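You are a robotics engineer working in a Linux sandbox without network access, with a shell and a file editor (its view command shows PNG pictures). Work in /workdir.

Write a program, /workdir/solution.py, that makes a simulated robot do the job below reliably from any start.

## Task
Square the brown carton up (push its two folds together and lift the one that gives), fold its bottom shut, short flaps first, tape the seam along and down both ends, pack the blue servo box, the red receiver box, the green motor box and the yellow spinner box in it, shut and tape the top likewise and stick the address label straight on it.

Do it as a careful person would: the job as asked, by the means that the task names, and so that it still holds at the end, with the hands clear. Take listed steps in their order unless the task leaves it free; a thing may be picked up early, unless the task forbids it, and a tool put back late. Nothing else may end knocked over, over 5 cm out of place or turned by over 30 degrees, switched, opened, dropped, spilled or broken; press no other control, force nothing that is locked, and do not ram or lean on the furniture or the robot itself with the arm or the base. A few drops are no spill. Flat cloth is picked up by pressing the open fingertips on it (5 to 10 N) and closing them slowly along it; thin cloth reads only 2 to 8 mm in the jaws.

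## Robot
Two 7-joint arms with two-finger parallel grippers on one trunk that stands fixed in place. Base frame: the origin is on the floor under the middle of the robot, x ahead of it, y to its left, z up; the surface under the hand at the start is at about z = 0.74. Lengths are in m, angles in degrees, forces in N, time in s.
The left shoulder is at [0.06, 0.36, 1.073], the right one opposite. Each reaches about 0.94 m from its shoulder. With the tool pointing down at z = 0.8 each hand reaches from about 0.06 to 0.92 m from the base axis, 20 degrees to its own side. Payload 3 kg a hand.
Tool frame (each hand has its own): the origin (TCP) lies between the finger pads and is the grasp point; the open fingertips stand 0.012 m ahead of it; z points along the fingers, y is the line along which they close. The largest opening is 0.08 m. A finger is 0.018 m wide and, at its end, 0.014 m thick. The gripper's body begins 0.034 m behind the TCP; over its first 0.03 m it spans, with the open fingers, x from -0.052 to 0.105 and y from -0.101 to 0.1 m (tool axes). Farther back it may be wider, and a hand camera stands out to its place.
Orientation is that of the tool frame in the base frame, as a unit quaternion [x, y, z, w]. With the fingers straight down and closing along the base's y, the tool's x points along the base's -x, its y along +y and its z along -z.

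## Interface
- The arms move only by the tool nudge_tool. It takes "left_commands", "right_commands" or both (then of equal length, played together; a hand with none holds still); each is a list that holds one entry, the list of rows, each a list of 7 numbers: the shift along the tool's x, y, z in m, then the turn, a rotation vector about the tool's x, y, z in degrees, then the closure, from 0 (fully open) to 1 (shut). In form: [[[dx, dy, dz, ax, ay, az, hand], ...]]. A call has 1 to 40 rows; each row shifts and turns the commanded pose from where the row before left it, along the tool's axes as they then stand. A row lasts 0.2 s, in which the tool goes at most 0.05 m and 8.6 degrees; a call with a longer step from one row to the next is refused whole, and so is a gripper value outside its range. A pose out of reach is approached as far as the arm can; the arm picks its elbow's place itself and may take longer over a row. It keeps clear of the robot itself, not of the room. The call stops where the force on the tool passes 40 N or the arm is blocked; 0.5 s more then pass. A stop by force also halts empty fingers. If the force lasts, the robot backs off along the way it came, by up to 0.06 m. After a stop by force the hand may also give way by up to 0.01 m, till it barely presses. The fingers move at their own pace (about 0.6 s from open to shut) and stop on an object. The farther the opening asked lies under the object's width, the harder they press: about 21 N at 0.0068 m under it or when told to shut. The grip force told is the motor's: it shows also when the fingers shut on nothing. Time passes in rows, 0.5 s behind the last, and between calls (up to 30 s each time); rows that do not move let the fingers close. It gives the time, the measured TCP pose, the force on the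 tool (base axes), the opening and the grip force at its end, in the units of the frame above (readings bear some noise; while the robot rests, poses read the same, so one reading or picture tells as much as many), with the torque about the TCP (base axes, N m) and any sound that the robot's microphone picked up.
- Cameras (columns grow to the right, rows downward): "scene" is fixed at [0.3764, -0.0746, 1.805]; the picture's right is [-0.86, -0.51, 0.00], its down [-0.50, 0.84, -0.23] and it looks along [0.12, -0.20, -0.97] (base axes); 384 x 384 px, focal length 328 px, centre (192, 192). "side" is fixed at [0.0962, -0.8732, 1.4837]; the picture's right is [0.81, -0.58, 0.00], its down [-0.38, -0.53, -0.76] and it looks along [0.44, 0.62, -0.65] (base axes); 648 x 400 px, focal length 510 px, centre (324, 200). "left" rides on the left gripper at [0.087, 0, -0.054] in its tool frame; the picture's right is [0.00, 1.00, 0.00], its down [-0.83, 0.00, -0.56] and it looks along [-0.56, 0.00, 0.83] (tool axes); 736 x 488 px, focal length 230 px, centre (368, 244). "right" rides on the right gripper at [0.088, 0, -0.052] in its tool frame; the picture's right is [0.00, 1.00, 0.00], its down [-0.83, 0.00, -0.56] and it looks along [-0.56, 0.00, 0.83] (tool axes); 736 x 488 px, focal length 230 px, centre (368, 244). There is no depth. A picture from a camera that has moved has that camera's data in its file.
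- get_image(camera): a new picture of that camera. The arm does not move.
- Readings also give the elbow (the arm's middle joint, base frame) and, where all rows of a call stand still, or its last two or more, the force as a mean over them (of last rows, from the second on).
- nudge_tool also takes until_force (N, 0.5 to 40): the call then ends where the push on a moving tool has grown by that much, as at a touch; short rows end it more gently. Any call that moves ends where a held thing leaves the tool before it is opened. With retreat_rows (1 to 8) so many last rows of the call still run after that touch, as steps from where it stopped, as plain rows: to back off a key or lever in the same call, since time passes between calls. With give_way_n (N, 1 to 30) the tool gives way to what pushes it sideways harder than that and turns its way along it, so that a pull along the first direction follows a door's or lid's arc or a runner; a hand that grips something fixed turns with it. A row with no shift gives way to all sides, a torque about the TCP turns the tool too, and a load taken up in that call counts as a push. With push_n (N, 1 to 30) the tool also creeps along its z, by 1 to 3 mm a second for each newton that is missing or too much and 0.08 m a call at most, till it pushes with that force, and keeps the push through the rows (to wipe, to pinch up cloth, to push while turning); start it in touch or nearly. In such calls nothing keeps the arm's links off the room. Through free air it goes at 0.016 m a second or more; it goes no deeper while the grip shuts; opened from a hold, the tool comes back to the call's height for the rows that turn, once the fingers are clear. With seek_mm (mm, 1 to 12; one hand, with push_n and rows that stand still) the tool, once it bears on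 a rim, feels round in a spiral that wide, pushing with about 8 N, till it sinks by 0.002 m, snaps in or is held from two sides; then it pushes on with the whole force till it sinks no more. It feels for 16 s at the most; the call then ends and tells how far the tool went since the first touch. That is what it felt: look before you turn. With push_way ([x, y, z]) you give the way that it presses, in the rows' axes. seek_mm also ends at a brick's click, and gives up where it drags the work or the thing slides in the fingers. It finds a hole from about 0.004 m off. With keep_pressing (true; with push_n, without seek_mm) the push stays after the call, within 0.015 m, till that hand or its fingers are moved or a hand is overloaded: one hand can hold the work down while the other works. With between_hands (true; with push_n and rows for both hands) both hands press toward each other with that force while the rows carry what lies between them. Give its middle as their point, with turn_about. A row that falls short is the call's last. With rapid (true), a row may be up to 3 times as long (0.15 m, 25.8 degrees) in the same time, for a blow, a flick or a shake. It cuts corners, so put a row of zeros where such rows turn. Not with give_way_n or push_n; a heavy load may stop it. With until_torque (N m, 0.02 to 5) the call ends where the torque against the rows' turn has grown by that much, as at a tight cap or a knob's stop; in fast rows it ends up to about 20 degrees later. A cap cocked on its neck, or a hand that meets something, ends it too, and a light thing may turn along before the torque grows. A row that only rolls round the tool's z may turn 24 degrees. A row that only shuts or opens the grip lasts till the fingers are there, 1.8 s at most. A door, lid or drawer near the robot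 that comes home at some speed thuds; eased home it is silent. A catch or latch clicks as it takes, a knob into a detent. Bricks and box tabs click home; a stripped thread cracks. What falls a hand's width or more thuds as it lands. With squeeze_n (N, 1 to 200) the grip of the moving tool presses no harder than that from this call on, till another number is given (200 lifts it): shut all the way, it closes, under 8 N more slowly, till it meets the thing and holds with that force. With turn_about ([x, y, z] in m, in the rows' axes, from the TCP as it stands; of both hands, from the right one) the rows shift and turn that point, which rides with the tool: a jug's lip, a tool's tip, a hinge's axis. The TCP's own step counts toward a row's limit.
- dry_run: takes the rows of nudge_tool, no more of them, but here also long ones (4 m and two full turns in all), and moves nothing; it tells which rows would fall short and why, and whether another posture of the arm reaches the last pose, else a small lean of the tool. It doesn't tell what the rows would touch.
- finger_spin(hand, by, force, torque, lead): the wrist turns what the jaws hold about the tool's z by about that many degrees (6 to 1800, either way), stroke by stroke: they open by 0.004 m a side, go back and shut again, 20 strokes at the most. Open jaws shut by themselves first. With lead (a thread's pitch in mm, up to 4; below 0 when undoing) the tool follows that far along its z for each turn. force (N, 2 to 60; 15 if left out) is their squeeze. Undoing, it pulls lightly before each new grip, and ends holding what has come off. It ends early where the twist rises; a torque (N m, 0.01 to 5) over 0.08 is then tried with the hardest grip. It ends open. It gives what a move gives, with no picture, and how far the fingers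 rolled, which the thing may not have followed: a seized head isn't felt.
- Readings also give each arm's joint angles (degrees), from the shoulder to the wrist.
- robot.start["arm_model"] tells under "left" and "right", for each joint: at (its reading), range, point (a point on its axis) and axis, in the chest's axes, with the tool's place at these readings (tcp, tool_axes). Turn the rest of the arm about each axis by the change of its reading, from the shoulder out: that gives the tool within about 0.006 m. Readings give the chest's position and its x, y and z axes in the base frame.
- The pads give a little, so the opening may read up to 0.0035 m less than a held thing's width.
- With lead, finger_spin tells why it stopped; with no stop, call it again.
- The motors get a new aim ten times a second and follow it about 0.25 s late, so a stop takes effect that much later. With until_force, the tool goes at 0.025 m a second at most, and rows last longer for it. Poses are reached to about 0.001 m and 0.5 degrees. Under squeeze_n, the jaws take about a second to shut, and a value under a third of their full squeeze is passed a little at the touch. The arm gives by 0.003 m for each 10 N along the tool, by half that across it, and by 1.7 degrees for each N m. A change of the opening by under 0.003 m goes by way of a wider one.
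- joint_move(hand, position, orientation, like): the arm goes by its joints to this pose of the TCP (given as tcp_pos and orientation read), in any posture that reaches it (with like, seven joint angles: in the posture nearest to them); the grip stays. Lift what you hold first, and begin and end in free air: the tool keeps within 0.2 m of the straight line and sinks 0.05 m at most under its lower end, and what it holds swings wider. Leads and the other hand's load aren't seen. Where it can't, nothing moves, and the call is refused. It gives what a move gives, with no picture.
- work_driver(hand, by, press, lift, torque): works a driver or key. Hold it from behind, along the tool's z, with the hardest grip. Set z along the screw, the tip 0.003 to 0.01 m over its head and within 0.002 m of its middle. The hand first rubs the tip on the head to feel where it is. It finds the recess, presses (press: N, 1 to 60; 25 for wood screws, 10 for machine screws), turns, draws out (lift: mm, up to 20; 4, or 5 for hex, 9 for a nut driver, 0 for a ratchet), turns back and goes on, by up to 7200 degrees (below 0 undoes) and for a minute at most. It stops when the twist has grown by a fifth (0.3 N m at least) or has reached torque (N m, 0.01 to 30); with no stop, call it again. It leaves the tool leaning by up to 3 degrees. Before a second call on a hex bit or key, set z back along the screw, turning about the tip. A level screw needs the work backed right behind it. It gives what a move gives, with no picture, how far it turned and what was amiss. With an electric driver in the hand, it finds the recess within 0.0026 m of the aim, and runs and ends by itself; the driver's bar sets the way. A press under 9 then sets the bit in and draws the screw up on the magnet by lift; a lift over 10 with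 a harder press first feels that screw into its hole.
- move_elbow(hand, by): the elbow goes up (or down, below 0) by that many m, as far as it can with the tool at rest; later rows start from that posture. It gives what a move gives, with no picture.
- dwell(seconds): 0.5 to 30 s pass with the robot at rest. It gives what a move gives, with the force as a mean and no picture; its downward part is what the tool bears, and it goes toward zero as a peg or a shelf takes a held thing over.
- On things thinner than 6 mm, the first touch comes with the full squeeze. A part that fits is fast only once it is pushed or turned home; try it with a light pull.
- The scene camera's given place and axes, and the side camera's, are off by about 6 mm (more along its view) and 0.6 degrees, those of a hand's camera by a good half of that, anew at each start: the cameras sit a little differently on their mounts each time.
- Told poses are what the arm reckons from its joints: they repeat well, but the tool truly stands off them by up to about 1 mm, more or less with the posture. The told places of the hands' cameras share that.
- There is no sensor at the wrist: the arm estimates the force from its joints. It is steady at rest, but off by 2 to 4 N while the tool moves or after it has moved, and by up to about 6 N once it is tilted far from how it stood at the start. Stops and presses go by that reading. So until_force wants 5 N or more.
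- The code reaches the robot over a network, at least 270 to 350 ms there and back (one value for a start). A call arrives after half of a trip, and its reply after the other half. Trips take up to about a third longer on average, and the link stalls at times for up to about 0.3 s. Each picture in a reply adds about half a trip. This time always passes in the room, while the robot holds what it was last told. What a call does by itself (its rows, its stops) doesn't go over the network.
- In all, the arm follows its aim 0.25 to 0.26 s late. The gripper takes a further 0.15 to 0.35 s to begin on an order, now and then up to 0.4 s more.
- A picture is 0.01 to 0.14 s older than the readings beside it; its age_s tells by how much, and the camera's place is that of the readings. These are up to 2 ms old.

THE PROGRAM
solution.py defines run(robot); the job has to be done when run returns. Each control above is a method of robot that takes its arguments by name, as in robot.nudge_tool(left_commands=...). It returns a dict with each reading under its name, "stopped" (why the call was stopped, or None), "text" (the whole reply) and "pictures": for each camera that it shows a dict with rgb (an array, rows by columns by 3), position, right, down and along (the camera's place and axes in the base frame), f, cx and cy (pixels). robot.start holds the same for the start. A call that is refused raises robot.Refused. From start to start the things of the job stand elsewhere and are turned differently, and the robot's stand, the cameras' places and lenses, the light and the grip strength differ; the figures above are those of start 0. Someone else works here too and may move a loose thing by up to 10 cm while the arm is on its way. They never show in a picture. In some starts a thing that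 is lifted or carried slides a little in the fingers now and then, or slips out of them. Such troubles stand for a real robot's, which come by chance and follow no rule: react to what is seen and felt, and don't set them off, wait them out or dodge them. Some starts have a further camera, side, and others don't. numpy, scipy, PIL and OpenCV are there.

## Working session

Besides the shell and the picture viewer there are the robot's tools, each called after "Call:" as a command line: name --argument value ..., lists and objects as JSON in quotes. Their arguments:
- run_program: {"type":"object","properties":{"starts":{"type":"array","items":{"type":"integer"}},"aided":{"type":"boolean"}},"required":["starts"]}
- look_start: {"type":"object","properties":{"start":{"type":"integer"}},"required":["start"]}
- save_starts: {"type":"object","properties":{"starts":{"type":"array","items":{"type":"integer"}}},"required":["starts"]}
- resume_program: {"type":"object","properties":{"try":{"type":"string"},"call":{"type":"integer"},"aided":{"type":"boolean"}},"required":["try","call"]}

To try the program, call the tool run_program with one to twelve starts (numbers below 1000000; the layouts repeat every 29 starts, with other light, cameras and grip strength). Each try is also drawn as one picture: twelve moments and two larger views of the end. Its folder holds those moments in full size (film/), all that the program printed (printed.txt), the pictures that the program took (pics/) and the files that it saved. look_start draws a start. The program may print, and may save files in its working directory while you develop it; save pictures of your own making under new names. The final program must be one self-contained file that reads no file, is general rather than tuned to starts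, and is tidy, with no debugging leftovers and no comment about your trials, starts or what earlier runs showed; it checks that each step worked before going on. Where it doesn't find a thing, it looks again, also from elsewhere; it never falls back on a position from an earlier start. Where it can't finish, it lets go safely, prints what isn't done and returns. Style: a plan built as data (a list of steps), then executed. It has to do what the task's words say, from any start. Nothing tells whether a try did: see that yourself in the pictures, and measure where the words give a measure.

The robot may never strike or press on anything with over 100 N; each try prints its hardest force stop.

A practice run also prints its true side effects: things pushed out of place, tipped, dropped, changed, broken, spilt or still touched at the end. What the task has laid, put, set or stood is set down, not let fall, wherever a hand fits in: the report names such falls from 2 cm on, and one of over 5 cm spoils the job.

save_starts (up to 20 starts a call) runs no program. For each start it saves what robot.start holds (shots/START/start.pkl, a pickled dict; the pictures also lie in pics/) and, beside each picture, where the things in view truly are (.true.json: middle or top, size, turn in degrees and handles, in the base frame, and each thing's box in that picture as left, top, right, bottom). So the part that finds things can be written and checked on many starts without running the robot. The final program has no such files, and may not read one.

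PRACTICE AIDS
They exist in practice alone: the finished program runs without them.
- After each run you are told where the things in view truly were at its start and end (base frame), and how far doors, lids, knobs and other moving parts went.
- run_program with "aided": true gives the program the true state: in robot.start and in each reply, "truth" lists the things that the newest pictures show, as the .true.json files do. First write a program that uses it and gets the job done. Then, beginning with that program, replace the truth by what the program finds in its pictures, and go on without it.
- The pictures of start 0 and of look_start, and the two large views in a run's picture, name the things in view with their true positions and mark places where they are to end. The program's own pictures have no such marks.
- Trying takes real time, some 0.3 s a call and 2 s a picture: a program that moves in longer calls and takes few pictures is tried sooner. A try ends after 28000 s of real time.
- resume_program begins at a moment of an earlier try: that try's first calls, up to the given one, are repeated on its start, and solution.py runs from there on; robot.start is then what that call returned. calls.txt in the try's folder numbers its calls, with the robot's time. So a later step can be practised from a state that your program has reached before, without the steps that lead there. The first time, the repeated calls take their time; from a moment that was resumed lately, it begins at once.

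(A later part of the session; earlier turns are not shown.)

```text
truly, at the end (base frame, m): brown carton middle [0.52, -0.248, 0.793], turned 1.0 degrees; blue servo box middle [0.515, -0.288, 0.758], turned 1.0 degrees; brown carton inside top [0.521, -0.324, 0.748], turned 1.0 degrees; red receiver box middle [0.519, -0.361, 0.755], turned -6.0 degrees; green motor box middle [0.518, -0.354, 0.787], turned -179.0 degrees; yellow spinner box middle [0.515, -0.294, 0.79], turned 1.0 degrees; address label middle [0.52, -0.289, 0.845], turned 90.0 degrees; red tape gun middle [0.567, -0.62, 0.769], turned -5.0 degrees; brown carton back top flap middle [0.516, -0.363, 0.843], turned to 90.0 degrees (shut 90.0, open 0.0); brown carton back wall middle [0.516, -0.401, 0.792], turned to 87.6 degrees (shut 90.0, open 0.0); yellow polishing cloth middle [0.383, 0.151, 0.763], its own corners [[0.462, 0.175, 0.743], [0.442, 0.101, 0.75], [0.401, 0.096, 0.741], [0.357, 0.234, 0.742]], 22% lying open; brown carton left top flap middle [0.449, -0.327, 0.839], turned to 89.9 degrees (shut 90.0, open 0.0); brown carton right top flap middle [0.587, -0.322, 0.839], turned to 89.9 degrees (shut 90.0, open 0.0); brown carton left wall middle [0.411, -0.326, 0.792], turned to 92.4 degrees (shut 90.0, open 0.0); brown carton front top flap middle [0.521, -0.286, 0.843], turned to 90.2 degrees (shut 90.0, open 0.0); red terry cloth middle [0.627, 0.304, 0.76], its own corners [[0.617, 0.329, 0.743], [0.731, 0.328, 0.743], [0.74, 0.3, 0.743], [0.544, 0.37, 0.743]], 26% lying open
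truly, parts that move: brown carton front bottom flap turns from 90 (shut) to 0 (open) degrees: 0 at the start, 0 to 90.3 on the way, 90 at the end; brown carton left bottom flap turns from 90 (shut) to 0 (open) degrees: 0 at the start, 0 to 150.7 on the way, 89.7 at the end; brown carton back bottom flap turns from 90 (shut) to 0 (open) degrees: 0 at the start, 0 to 90.3 on the way, 90 at the end; brown carton right bottom flap turns from 90 (shut) to 0 (open) degrees: -0 at the start, -0 to 150.9 on the way, 89.7 at the end; brown carton left wall turns from 90 (shut) to 0 (open) degrees: 2 at the start, 2 to 135 on the way, 92.4 at the end; brown carton back wall turns from 90 (shut) to 0 (open) degrees: 178 at the start, 45 to 178 on the way, 87.6 at the end; brown carton right wall turns from 90 (shut) to 0 (open) degrees: 2 at the start, 2 to 135 on the way, 92.4 at the end; brown carton back top flap turns from 90 (shut) to 0 (open) degrees: 0 at the start, -119.1 to 90.3 on the way, 90 at the end
While trying to square the carton up: stopped in row 8 (right hand): the force on the tool passed its limit at 43 N (the readings are from after the stop); the commanded pose is now the measured one
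While trying to tape the bottom: the tape doesn't cover the seam and both ends
While trying to tape the bottom: the tape doesn't cover the seam and both ends
While trying to pack the red receiver box: the hand met something at the red box
While trying to fold the top's short flaps: right hand out of reach, approached as far as the arm can: row 20 (row 20: the arm would meet the other arm; short by 0.005 m and 0.0 degrees)
The carton is packed, taped and labelled.

start 31: the program ran to its end; ended at 2014 s after 850 calls; force stops 3, the hardest at 44 N; side effects: none; picture: runs/074_start31/film.png
truly, at the start (base frame, m): brown carton middle [0.495, -0.365, 0.742], turned -102.0 degrees; blue servo box middle [0.445, -0.037, 0.754], turned 117.0 degrees; brown carton inside top [0.451, -0.356, 0.818], turned -102.0 degrees; red receiver box middle [0.423, -0.156, 0.752], turned 101.0 degrees; green motor box middle [0.53, -0.148, 0.76], turned -72.0 degrees; yellow spinner box middle [0.638, -0.076, 0.758], turned -167.0 degrees; address label middle [0.737, -0.165, 0.815], turned -93.0 degrees; brown carton back bottom flap middle [0.378, -0.494, 0.751], turned to 0.0 degrees (shut 90.0, open 0.0); brown carton front bottom flap middle [0.408, -0.348, 0.742], turned to 0.0 degrees (shut 90.0, open 0.0); brown carton back wall middle [0.465, -0.512, 0.751], turned to 178.0 degrees (shut 90.0, open 0.0); brown carton left bottom flap middle [0.417, -0.319, 0.748], turned to 0.0 degrees (shut 90.0, open 0.0); brown carton left wall middle [0.501, -0.336, 0.748], turned to 2.0 degrees (shut 90.0, open 0.0); grey sock middle [0.705, 0.076, 0.771], its own corners (two of the hem, then the upper outer ends) [[0.659, 0.096, 0.743], [0.695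, 0.056, 0.754], [0.713, 0.084, 0.741], [0.73, 0.131, 0.742]], the middle of its top edge [0.713, 0.089, 0.83], 22% lying open; brown carton back top flap middle [0.552, -0.53, 0.751], turned to 0.0 degrees (shut 90.0, open 0.0); brown carton front top flap middle [0.582, -0.383, 0.742], turned to 0.0 degrees (shut 90.0, open 0.0); brown carton left top flap middle [0.584, -0.353, 0.748], turned to 0.0 degrees (shut 90.0, open 0.0)
truly, at the end (base frame, m): brown carton middle [0.546, -0.221, 0.792], turned 3.0 degrees; blue servo box middle [0.546, -0.263, 0.757], turned -88.0 degrees; brown carton inside top [0.55, -0.298, 0.748], turned 3.0 degrees; red receiver box middle [0.548, -0.335, 0.755], turned -177.0 degrees; green motor box middle [0.546, -0.33, 0.787], turned 3.0 degrees; yellow spinner box middle [0.545, -0.269, 0.789], turned 2.0 degrees; address label middle [0.737, -0.165, 0.815], turned -93.0 degrees; red tape gun middle [0.589, -0.689, 0.769], turned 1.0 degrees; brown carton back top flap middle [0.545, -0.337, 0.843], turned to 90.1 degrees (shut 90.0, open 0.0); brown carton back wall middle [0.547, -0.375, 0.792], turned to 87.7 degrees (shut 90.0, open 0.0); brown carton left top flap middle [0.478, -0.303, 0.839], turned to 90.0 degrees (shut 90.0, open 0.0); yellow polishing cloth middle [0.383, 0.101, 0.763], its own corners [[0.463, 0.125, 0.743], [0.442, 0.051, 0.75], [0.402, 0.046, 0.741], [0.357, 0.184, 0.742]], 22% lying open; brown carton left wall middle [0.44, -0.303, 0.792], turned to 92.3 degrees (shut 90.0, open 0.0); red terry cloth middle [0.627, 0.254, 0.76], its own corners [[0.617, 0.279, 0.743], [0.731, 0.278, 0.743], [0.74, 0.25, 0.743], [0.544, 0.32, 0.743]], 26% lying open; brown carton right top flap middle [0.615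, -0.293, 0.839], turned to 90.0 degrees (shut 90.0, open 0.0)
truly, parts that move: brown carton back bottom flap turns from 90 (shut) to 0 (open) degrees: 0 at the start, 0 to 90.3 on the way, 90 at the end; brown carton front bottom flap turns from 90 (shut) to 0 (open) degrees: 0 at the start, -0.2 to 90.3 on the way, 90 at the end; brown carton back wall turns from 90 (shut) to 0 (open) degrees: 178 at the start, 45 to 178 on the way, 87.7 at the end; brown carton left bottom flap turns from 90 (shut) to 0 (open) degrees: 0 at the start, -0.2 to 150.5 on the way, 89.7 at the end; brown carton left wall turns from 90 (shut) to 0 (open) degrees: 2 at the start, 2 to 135 on the way, 92.3 at the end; brown carton back top flap turns from 90 (shut) to 0 (open) degrees: 0 at the start, -120.9 to 90.3 on the way, 90.1 at the end; brown carton front top flap turns from 90 (shut) to 0 (open) degrees: 0 at the start, -121.6 to 90.3 on the way, 90.3 at the end; brown carton left top flap turns from 90 (shut) to 0 (open) degrees: 0 at the start, -77.3 to 150.2 on the way, 90 at the end
While trying to square the carton up: stopped in row 21 (right hand): the force on the tool passed its limit at 44 N (the readings are from after the stop); the commanded pose is now the measured one
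While trying to square the carton up: stopped in row 21 (right hand): the force on the tool passed its limit at 42 N (the readings are from after the stop); the commanded pose is now the measured one
While trying to square the carton up: stopped in row 17 (right hand): the force on the tool passed its limit at 41 N (the readings are from after the stop); the commanded pose is now the measured one
While trying to pack the green motor box: the green box isn't gripped
While trying to pack the green motor box: the green box isn't gripped
While trying to tape the top: the tape doesn't cover the seam and both ends
While trying to tape the top: the tape doesn't cover the seam and both ends
While trying to tape the top: the tape doesn't cover the seam and both ends
While trying to tape the top: the tape doesn't cover the seam and both ends
Not done: tape the top; take the label; stick the label on; press it on; leave the tape gun in its place; clear the hands
```

```bash
cd /workdir; ls runs | tail -12; wc -l src/*; for s in 30 31 34 40 44 52 55 56; do echo "--- $s"; grep -E "TROUBLE|BAD" runs/074_start$s/log.txt | head -12; done
```

```text
070_start27
071_start27
072_start25
073_start25
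074_start30
074_start31
074_start34
074_start40
074_start44
074_start52
074_start55
074_start56
   336 src/p1_base.py
   335 src/p2_vision.py
   153 src/p3_poses.py
   318 src/p4_bench.py
   139 src/p5_eyes.py
   731 src/p6_job.py
    30 src/p7_run.py
  2042 total
--- 30
   TROUBLE Trouble('stopped in row 21 (right hand): the force on the tool passed its limit at 50 N (the readings are from after the stop); the commanded pose is 
   TROUBLE Trouble('stopped in row 21 (right hand): the force on the tool passed its limit at 51 N (the readings are from after the stop); the commanded pose is 
   TROUBLE Trouble('stopped in row 20 (right hand): the force on the tool passed its limit at 41 N (the readings are from after the stop); the commanded pose is 
   SEE 545,-239 y-2.5 a88 sk0 q0.57 err -0.6,4.7 y-0.5 true 89 BAD
   TROUBLE Trouble('the carton seems to have moved')
   TROUBLE Trouble('the carton seems to have moved')
   SEE 540,-305 y0.8 a-38,-10,-66,-69 sk-3 q0.65 err -4.1,1.2 y-0.2 true -41,-9,-68,-70 BAD
   TROUBLE Trouble("the yellow box isn't where it was")
   SEE 538,-306 y0.6 a-38,-10,-66,-68 sk-3 q0.66 err -4.6,0.8 y0.6 true -41,-9,-68,-70 BAD
   SEE 538,-306 y0.8 a-38,-10,-66,-68 sk-3 q0.67 err -4.5,0.9 y0.8 true -41,-9,-68,-70 BAD
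--- 31
   TROUBLE Trouble('stopped in row 21 (right hand): the force on the tool passed its limit at 44 N (the readings are from after the stop); the commanded pose is 
   TROUBLE Trouble('stopped in row 21 (right hand): the force on the tool passed its limit at 42 N (the readings are from after the stop); the commanded pose is 
   TROUBLE Trouble('stopped in row 17 (right hand): the force on the tool passed its limit at 41 N (the readings are from after the stop); the commanded pose is 
   TROUBLE Trouble("the green box isn't gripped")
   TROUBLE Trouble("the green box isn't gripped")
   TROUBLE Trouble("the tape doesn't cover the seam and both ends")
   TROUBLE Trouble("the tape doesn't cover the seam and both ends")
   TROUBLE Trouble("the tape doesn't cover the seam and both ends")
   TROUBLE Trouble("the tape doesn't cover the seam and both ends")
--- 34
   TROUBLE Trouble('stopped in row 21 (right hand): the force on the tool passed its limit at 42 N (the readings are from after the stop); the commanded pose is 
   TROUBLE Trouble('stopped in row 21 (right hand): the force on the tool passed its limit at 44 N (the readings are from after the stop); the commanded pose is 
   TROUBLE Trouble('stopped in row 9 (right hand): the force on the tool passed its limit at 42 N (the readings are from after the stop); the commanded pose is n
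   TROUBLE Trouble('stopped in row 10 (right hand): the force on the tool passed its limit at 40 N (the readings are from after the stop); the commanded pose is 
--- 40
   TROUBLE Trouble("the blue box isn't where it was")
--- 44
   TROUBLE Trouble('stopped in row 8 (right hand): the force on the tool passed its limit at 47 N (the readings are from after the stop); the commanded pose is n
   TROUBLE Trouble('stopped in row 9 (right hand): the force on the tool passed its limit at 43 N (the readings are from after the stop); the commanded pose is n
   TROUBLE Trouble('stopped in row 9 (right hand): the force on the tool passed its limit at 43 N (the readings are from after the stop); the commanded pose is n
   TROUBLE Trouble('stopped in row 17 (right hand): the force on the tool passed its limit at 42 N (the readings are from after the stop); the commanded pose is 
--- 52
   TROUBLE Trouble("the flat carton didn't follow the fingers")
   TROUBLE Trouble('stopped in row 20 (right hand): the force on the tool passed its limit at 42 N (the readings are from after the stop); the commanded pose is 
   TROUBLE Trouble('stopped in row 21 (right hand): the force on the tool passed its limit at 44 N (the readings are from after the stop); the commanded pose is 
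   TROUBLE Trouble('stopped in row 21 (right hand): the force on the tool passed its limit at 43 N (the readings are from after the stop); the commanded pose is 
   TROUBLE Trouble('stopped in row 21 (right hand): the force on the tool passed its limit at 41 N (the readings are from after the stop); the commanded pose is 
--- 55
   TROUBLE Trouble('stopped in row 16 (left hand): the force on the tool passed its limit at 40 N (the readings are from after the stop); the commanded pose is n
   TROUBLE Trouble('stopped in row 8 (right hand): the force on the tool passed its limit at 43 N (the readings are from after the stop); the commanded pose is n
   TROUBLE OutOfReach('left hand out of reach, approached as far as the arm can: row 2 (row 2: joint 5, 6 at its end (1 is at the shoulder); short by 0.002 m and
--- 56
   TROUBLE Trouble('stopped in row 8 (right hand): the force on the tool passed its limit at 43 N (the readings are from after the stop); the commanded pose is n
   TROUBLE Trouble("the tape doesn't cover the seam and both ends")
   TROUBLE Trouble("the tape doesn't cover the seam and both ends")
   TROUBLE Trouble('the hand met something at the red box')
   TROUBLE OutOfReach('right hand out of reach, approached as far as the arm can: row 20 (row 20: the arm would meet the other arm; short by 0.005 m and 0.0 degr
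```

```bash
cd /workdir; cat src/p1_base.py
```

```text
"""Square a flat carton up, tape its bottom, pack it, tape its top and label it.

The hands' cameras find each thing by fitting its outline. Every motion is laid out in the
frame of the thing that it works on; the places of work are chosen for reach and clearance.
PLAN, at the end, lists the steps. Each step looks, acts and checks, and is tried again if
its check fails.
"""
import contextlib
import itertools
import math
from collections import namedtuple

import cv2
import numpy as np
from scipy.optimize import least_squares
from scipy.spatial import cKDTree
from scipy.spatial.transform import Rotation

X, Y, Z = np.eye(3)
HANDS = ("left", "right")
SHOULDER = {"left": np.array([0.06, 0.36, 1.073]), "right": np.array([0.06, -0.36, 1.073])}
TABLE = 0.74

# The carton: half length and width to the walls' middles, and heights over its middle.
LENGTH, WIDTH, HEIGHT, CARD, FLAP = 0.1067, 0.0767, 0.0505, 0.002, 0.075
SHORT_HINGE = 0.047
ON_FLAPS, ON_BOTTOM = TABLE + HEIGHT + FLAP + 0.0005, TABLE + HEIGHT + 0.0015
FLOOR = TABLE + 0.007
TUBE = HEIGHT + FLAP

BOXES = {
    "blue": (0.045, 0.060, 0.028),
    "red": (0.042, 0.065, 0.024),
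    "green": (0.048, 0.055, 0.040),
    "yellow": (0.040, 0.055, 0.036),
}

# The label and its feeder, about the label's middle, x pointing into the feeder.
LABEL, LABEL_Z = (0.114, 0.076), TABLE + 0.075
FEEDER = ((-0.026, -0.059, TABLE), (0.082, 0.059, TABLE + 0.072))

# The tape gun about its roller, x pointing away from the handle and y toward the roll.
GUN_ROLL, ROLL = np.array([-0.105, 0.06, 0]), 0.0535
GUN_HANDLE = ((-0.2935, 0.0233, -0.016), (-0.1655, 0.0432, 0.015))
GUN_GRASP, GRASP_OFFSET, GUN_OPENING = np.array([-0.187, 0.033, 0]), 0.008, 0.056
# How it lies, as (roll, pitch, height of the roller): on its proper side, on the other one, or on its back.
GUN_LIES = (0, 0, TABLE + 0.029), (-184, -3, TABLE + 0.027), (-90, -21.5, TABLE + 0.148)


class Trouble(Exception):
    """A motion or a check failed."""


class OutOfReach(Trouble):
    """An arm fell short of a pose."""


def require(condition, complaint):
    if not condition:
        raise Trouble(complaint)


# ---------------------------------------------------------------- geometry
# A pose is (position, rotation matrix). A site is (x, y, yaw in degrees) on the table.

def vec(*values):
    return np.array(values, float)


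def unit(v):
    return np.asarray(v, float) / np.linalg.norm(v)


def sin(degrees):
    return math.sin(math.radians(degrees))


def cos(degrees):
    return math.cos(math.radians(degrees))


def wrap(degrees, period=360):
    return (degrees + period / 2) % period - period / 2


def spin(rotation_vector):
    return cv2.Rodrigues(np.array(rotation_vector, float))[0]


def turn(axis, degrees):
    return spin(unit(axis) * math.radians(degrees))


def between(first, second):
    """The rotation vector from one orientation to another, in the first one's axes."""
    return Rotation.from_matrix(first.T @ second).as_rotvec()


def frame(z, x):
    z = unit(z)
    x = unit(x - z * np.dot(x, z))
    return np.column_stack([x, np.cross(z, x), z])


DOWN = frame(-Z, -X)


def lean(toward, degrees, camera_side):
    """Fingers down, but pointing so many degrees toward a level direction."""
    return turn(np.cross(toward, Z), degrees) @ frame(-Z, camera_side)


def at(site, points):
    """Points of a site's frame in the base frame."""
    return np.asarray(points) @ turn(Z, site[2]).T + vec(site[0], site[1], 0)


def placed(site, poses):
    return [(at(site, p), turn(Z, site[2]) @ R) for p, R in poses]


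def beside(site, x, y, yaw=0.0):
    return vec(*at(site, (x, y, 0))[:2], site[2] + yaw)


def gap(site, other):
    return np.linalg.norm(np.subtract(site, other) * (1, 1, 0.002))


def moved(pose, shift):
    return pose[0] + shift, pose[1]


def backed(pose, distance):
    return moved(pose, -distance * pose[1][:, 2])


def allow_for(slide, pose):
    """The pose that brings a held thing to the same place after it has slid in the fingers."""
    x, z, degrees = slide
    R = pose[1] @ turn(Y, -degrees)
    return pose[0] - R @ vec(x, 0, z), R


def ramp(start, end, pace):
    """Even steps from start to end, both included."""
    return np.linspace(start, end, max(1, math.ceil(abs(end - start) / pace)) + 1)


def swing_twist(hand, pose):
    """An orientation as a tilt and a turn about the vertical, on the side that the wrist can take."""
    p, R = pose
    axis = np.cross(-Z, R[:, 2])
    swing = axis * math.atan2(np.linalg.norm(axis), -R[2, 2]) / max(np.linalg.norm(axis), 1e-9)
    level = spin(-swing) @ R @ DOWN.T
    middle = wrist_middle(hand, pose)
    return swing, middle + wrap(math.degrees(math.atan2(level[1, 0], level[0, 0])) - middle)


def wrist_turn(hand, pose):
    return abs(swing_twist(hand, pose)[1] - wrist_middle(hand, pose))


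def wrist_middle(hand, pose):
    x, y, _ = pose[0] - 0.21 * pose[1][:, 2] - SHOULDER[hand]
    return math.degrees(math.atan2(y, x)) + 45


def blend(hand, first, last, count=10):
    (swing0, twist0), (swing1, twist1) = swing_twist(hand, first), swing_twist(hand, last)
    return [(first[0] + (last[0] - first[0]) * k,
             spin(swing0 + (swing1 - swing0) * k) @ turn(Z, twist0 + (twist1 - twist0) * k) @ DOWN)
            for k in np.linspace(0, 1, count + 1)]


def strain(hand, p, R):
    """By how much poses lie beyond the arm's easy reach, or too near its shoulder."""
    along = R[..., 2]
    wrist = p - 0.2104 * along - SHOULDER[hand]
    distance = np.linalg.norm(wrist, axis=-1)
    ahead = np.sum(wrist * along, axis=-1)
    stretch = np.hypot(ahead, np.sqrt(np.maximum(distance ** 2 - ahead ** 2, 0)) - 0.088)
    return np.maximum(stretch - 0.69, 0.28 - distance)


def within_reach(hand, pose, slack=0.0):
    """The pose, drawn toward the shoulder as far as the arm needs."""
    back = unit((SHOULDER[hand] - pose[0] + 0.21 * pose[1][:, 2]) * (1, 1, 0))
    while slack < strain(hand, *pose) > strain(hand, *moved(pose, back * 0.005)):
        pose = moved(pose, back * 0.005)
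    return pose


# ---------------------------------------------------------------- clearance

def block(low, high):
    return np.array(list(itertools.product(*zip(low, high))), float)


def lattice(low, high, pitch=0.022):
    return np.array(list(itertools.product(*(ramp(a, b, pitch) for a, b in zip(low, high)))))


def ring(radius, z, count=12):
    return np.array([(radius * cos(a), radius * sin(a), z) for a in np.arange(count) * 360 / count])


HAND_BODY = np.vstack([
    lattice((-0.017, -0.104, -0.1), (0.017, 0.104, -0.035), 0.035),
    lattice((-0.032, -0.06, -0.1), (0.032, 0.06, -0.035), 0.04),
    lattice((-0.055, -0.016, -0.083), (-0.032, 0.016, -0.047), 0.04),
    [(x, y, z) for x, z in ((0.098, -0.048), (0.113, -0.071), (0.09, -0.086), (0.07, -0.06)) for y in (-0.014, 0.014)],
    ring(0.045, -0.11), ring(0.07, -0.15), ring(0.055, -0.2), ring(0.055, -0.26),
])


def hand_points(pose, opening=0.0):
    fingers = [(x, side * (opening / 2 + out), z) for x in (-0.009, 0.009) for side in (-1, 1)
               for out, z in ((0, 0.012), (0.015, 0.012), (0.02, -0.012), (0.026, -0.034))]
    return np.vstack([HAND_BODY, fingers]) @ pose[1].T + pose[0]


class Solid:
    """A block that things keep clear of."""

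    def __init__(self, corners):
        edges = corners[[4, 2, 1]] - corners[0]
        self.middle, self.half = corners.mean(axis=0), np.linalg.norm(edges, axis=1) / 2
        self.axes = edges.T / (2 * self.half)

    def distance(self, points):
        over = np.abs((points - self.middle) @ self.axes) - self.half
        return np.linalg.norm(np.maximum(over, 0), axis=-1) + np.minimum(over.max(axis=-1), 0)


def clearance(points, solids):
    """The least distance of a cloud of points, or of each in a stack of clouds, from the solids."""
    return np.min([solid.distance(points).min(axis=-1) for solid in solids], axis=0)


# ---------------------------------------------------------------- the arms

class Arms:
    """Moves the hands through poses given in the base frame."""

    def __init__(self, robot):
        self.robot, self.reading = robot, robot.start
        self.opening = {hand: robot.start[hand + "_width"] for hand in HANDS}
        self.aim = {hand: self.pose(hand) for hand in HANDS}

    def pose(self, hand):
        return vec(*self.reading[hand + "_tcp_pos"]), Rotation.from_quat(self.reading[hand + "_orientation"]).as_matrix()

    def force(self, hand):
        return vec(*self.reading[hand + "_contact_force"])

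    def width(self, hand):
        return self.reading[hand + "_width"]

    def wait(self, seconds):
        self.reading = self.robot.dwell(seconds=seconds)

    def move(self, left=None, right=None, pace=0.04, degrees=8.0, **options):
        """Go through the poses, both hands in step. Tells whether a touch ended the move."""
        ways = {hand: [self.aim[hand], *way] for hand, way in zip(HANDS, (left, right)) if way}
        rows = {hand: [] for hand in ways}
        for legs in zip(*(zip(way, way[1:]) for way in ways.values())):
            turns = [between(a[1], b[1]) for a, b in legs]
            count = math.ceil(max(1, *(np.linalg.norm(b[0] - a[0]) / pace - 1e-6 for a, b in legs),
                                  *(math.degrees(np.linalg.norm(t)) / degrees - 1e-6 for t in turns)))
            for hand, (a, b), t in zip(ways, legs, turns):
                rows[hand] += [(a[0] + (b[0] - a[0]) * k, a[1] @ spin(t * k)) for k in np.arange(1, count + 1) / count]
        total = len(next(iter(rows.values())))
        size = math.ceil(total / math.ceil(total / 40))
        return any(self.play({hand: rows[hand][i:i + size] for hand in rows}, options) for i in range(0, total, size))

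    def play(self, rows, options):
        commands = {}
        for hand, poses in rows.items():
            closure = float(np.clip(1 - self.opening[hand] / 0.08, 0, 1))
            commands[hand + "_commands"] = [[
                [*map(float, a[1].T @ (b[0] - a[0])), *map(float, np.degrees(between(a[1], b[1]))), closure]
                for a, b in zip([self.aim[hand], *poses], poses)]]
        self.reading = self.robot.nudge_tool(**commands, **options)
        stop = self.reading["stopped"] or next((s for s in self.reading["text"].split("\n") if "out of reach" in s), None)
        if stop is None:
            self.aim.update({hand: poses[-1] for hand, poses in rows.items()})
            return False
        self.aim.update({hand: self.pose(hand) for hand in (HANDS if self.reading["stopped"] else rows)})
        if not self.reading["stopped"]:
            raise OutOfReach(stop)
        require("until_force" in options, stop)
        return True

    def pair(self, site, pairs, **options):
        """Move both hands through (left, right) poses of a site's frame."""
        return self.move(*(placed(site, way) for way in zip(*pairs)), **options)

    def go(self, hand, *poses, **options):
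        return self.move(**{hand: poses}, **options)

    def shift(self, hand, *shifts, **options):
        return self.go(hand, *(moved(self.aim[hand], s) for s in shifts), **options)

    def grip(self, hand, opening):
        self.opening[hand] = opening
        self.go(hand, self.aim[hand])
        return self.width(hand)

    def travel(self, ceiling, left=None, right=None, tries=3, **options):
        """Rise till the whole hand is over the ceiling, cross over, and sink to the pose."""
        ways = {}
        for hand, goal in zip(HANDS, (left, right)):
            if goal is not None:
                way = [moved(pose, Z * max(0.0, ceiling - hand_points(pose)[:, 2].min())) for pose in blend(hand, self.aim[hand], goal)]
                slacks = [0.012] + [0.0] * (len(way) - 2) + [0.012]
                ways[hand] = [within_reach(hand, pose, slack) for pose, slack in zip(way, slacks)] + [goal]
        try:
            self.move(**ways, **{"pace": 0.048, "degrees": 8.4, **options})
        except OutOfReach:
            if tries == 1:
                raise
            self.travel(ceiling, left, right, tries - 1, **options)

    def take_posture(self, hand, pose, joints):
        """In free air: go to the pose in the posture nearest to these joint angles."""
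        self.reading = self.robot.joint_move(hand=hand, position=pose[0].tolist(), like=list(joints),
                                             orientation=Rotation.from_matrix(pose[1]).as_quat().tolist())
        self.aim[hand] = self.pose(hand) if self.reading["stopped"] else pose
        require(not self.reading["stopped"], self.reading["stopped"])

    def settle(self):
        """With empty hands at rest: draw the sum of all the rows toward the measured poses."""
        for hand in HANDS:
            (p, R), (measured, axes) = self.aim[hand], self.pose(hand)
            self.aim[hand] = (p + measured) / 2, R @ spin(between(R, axes) / 2)
```

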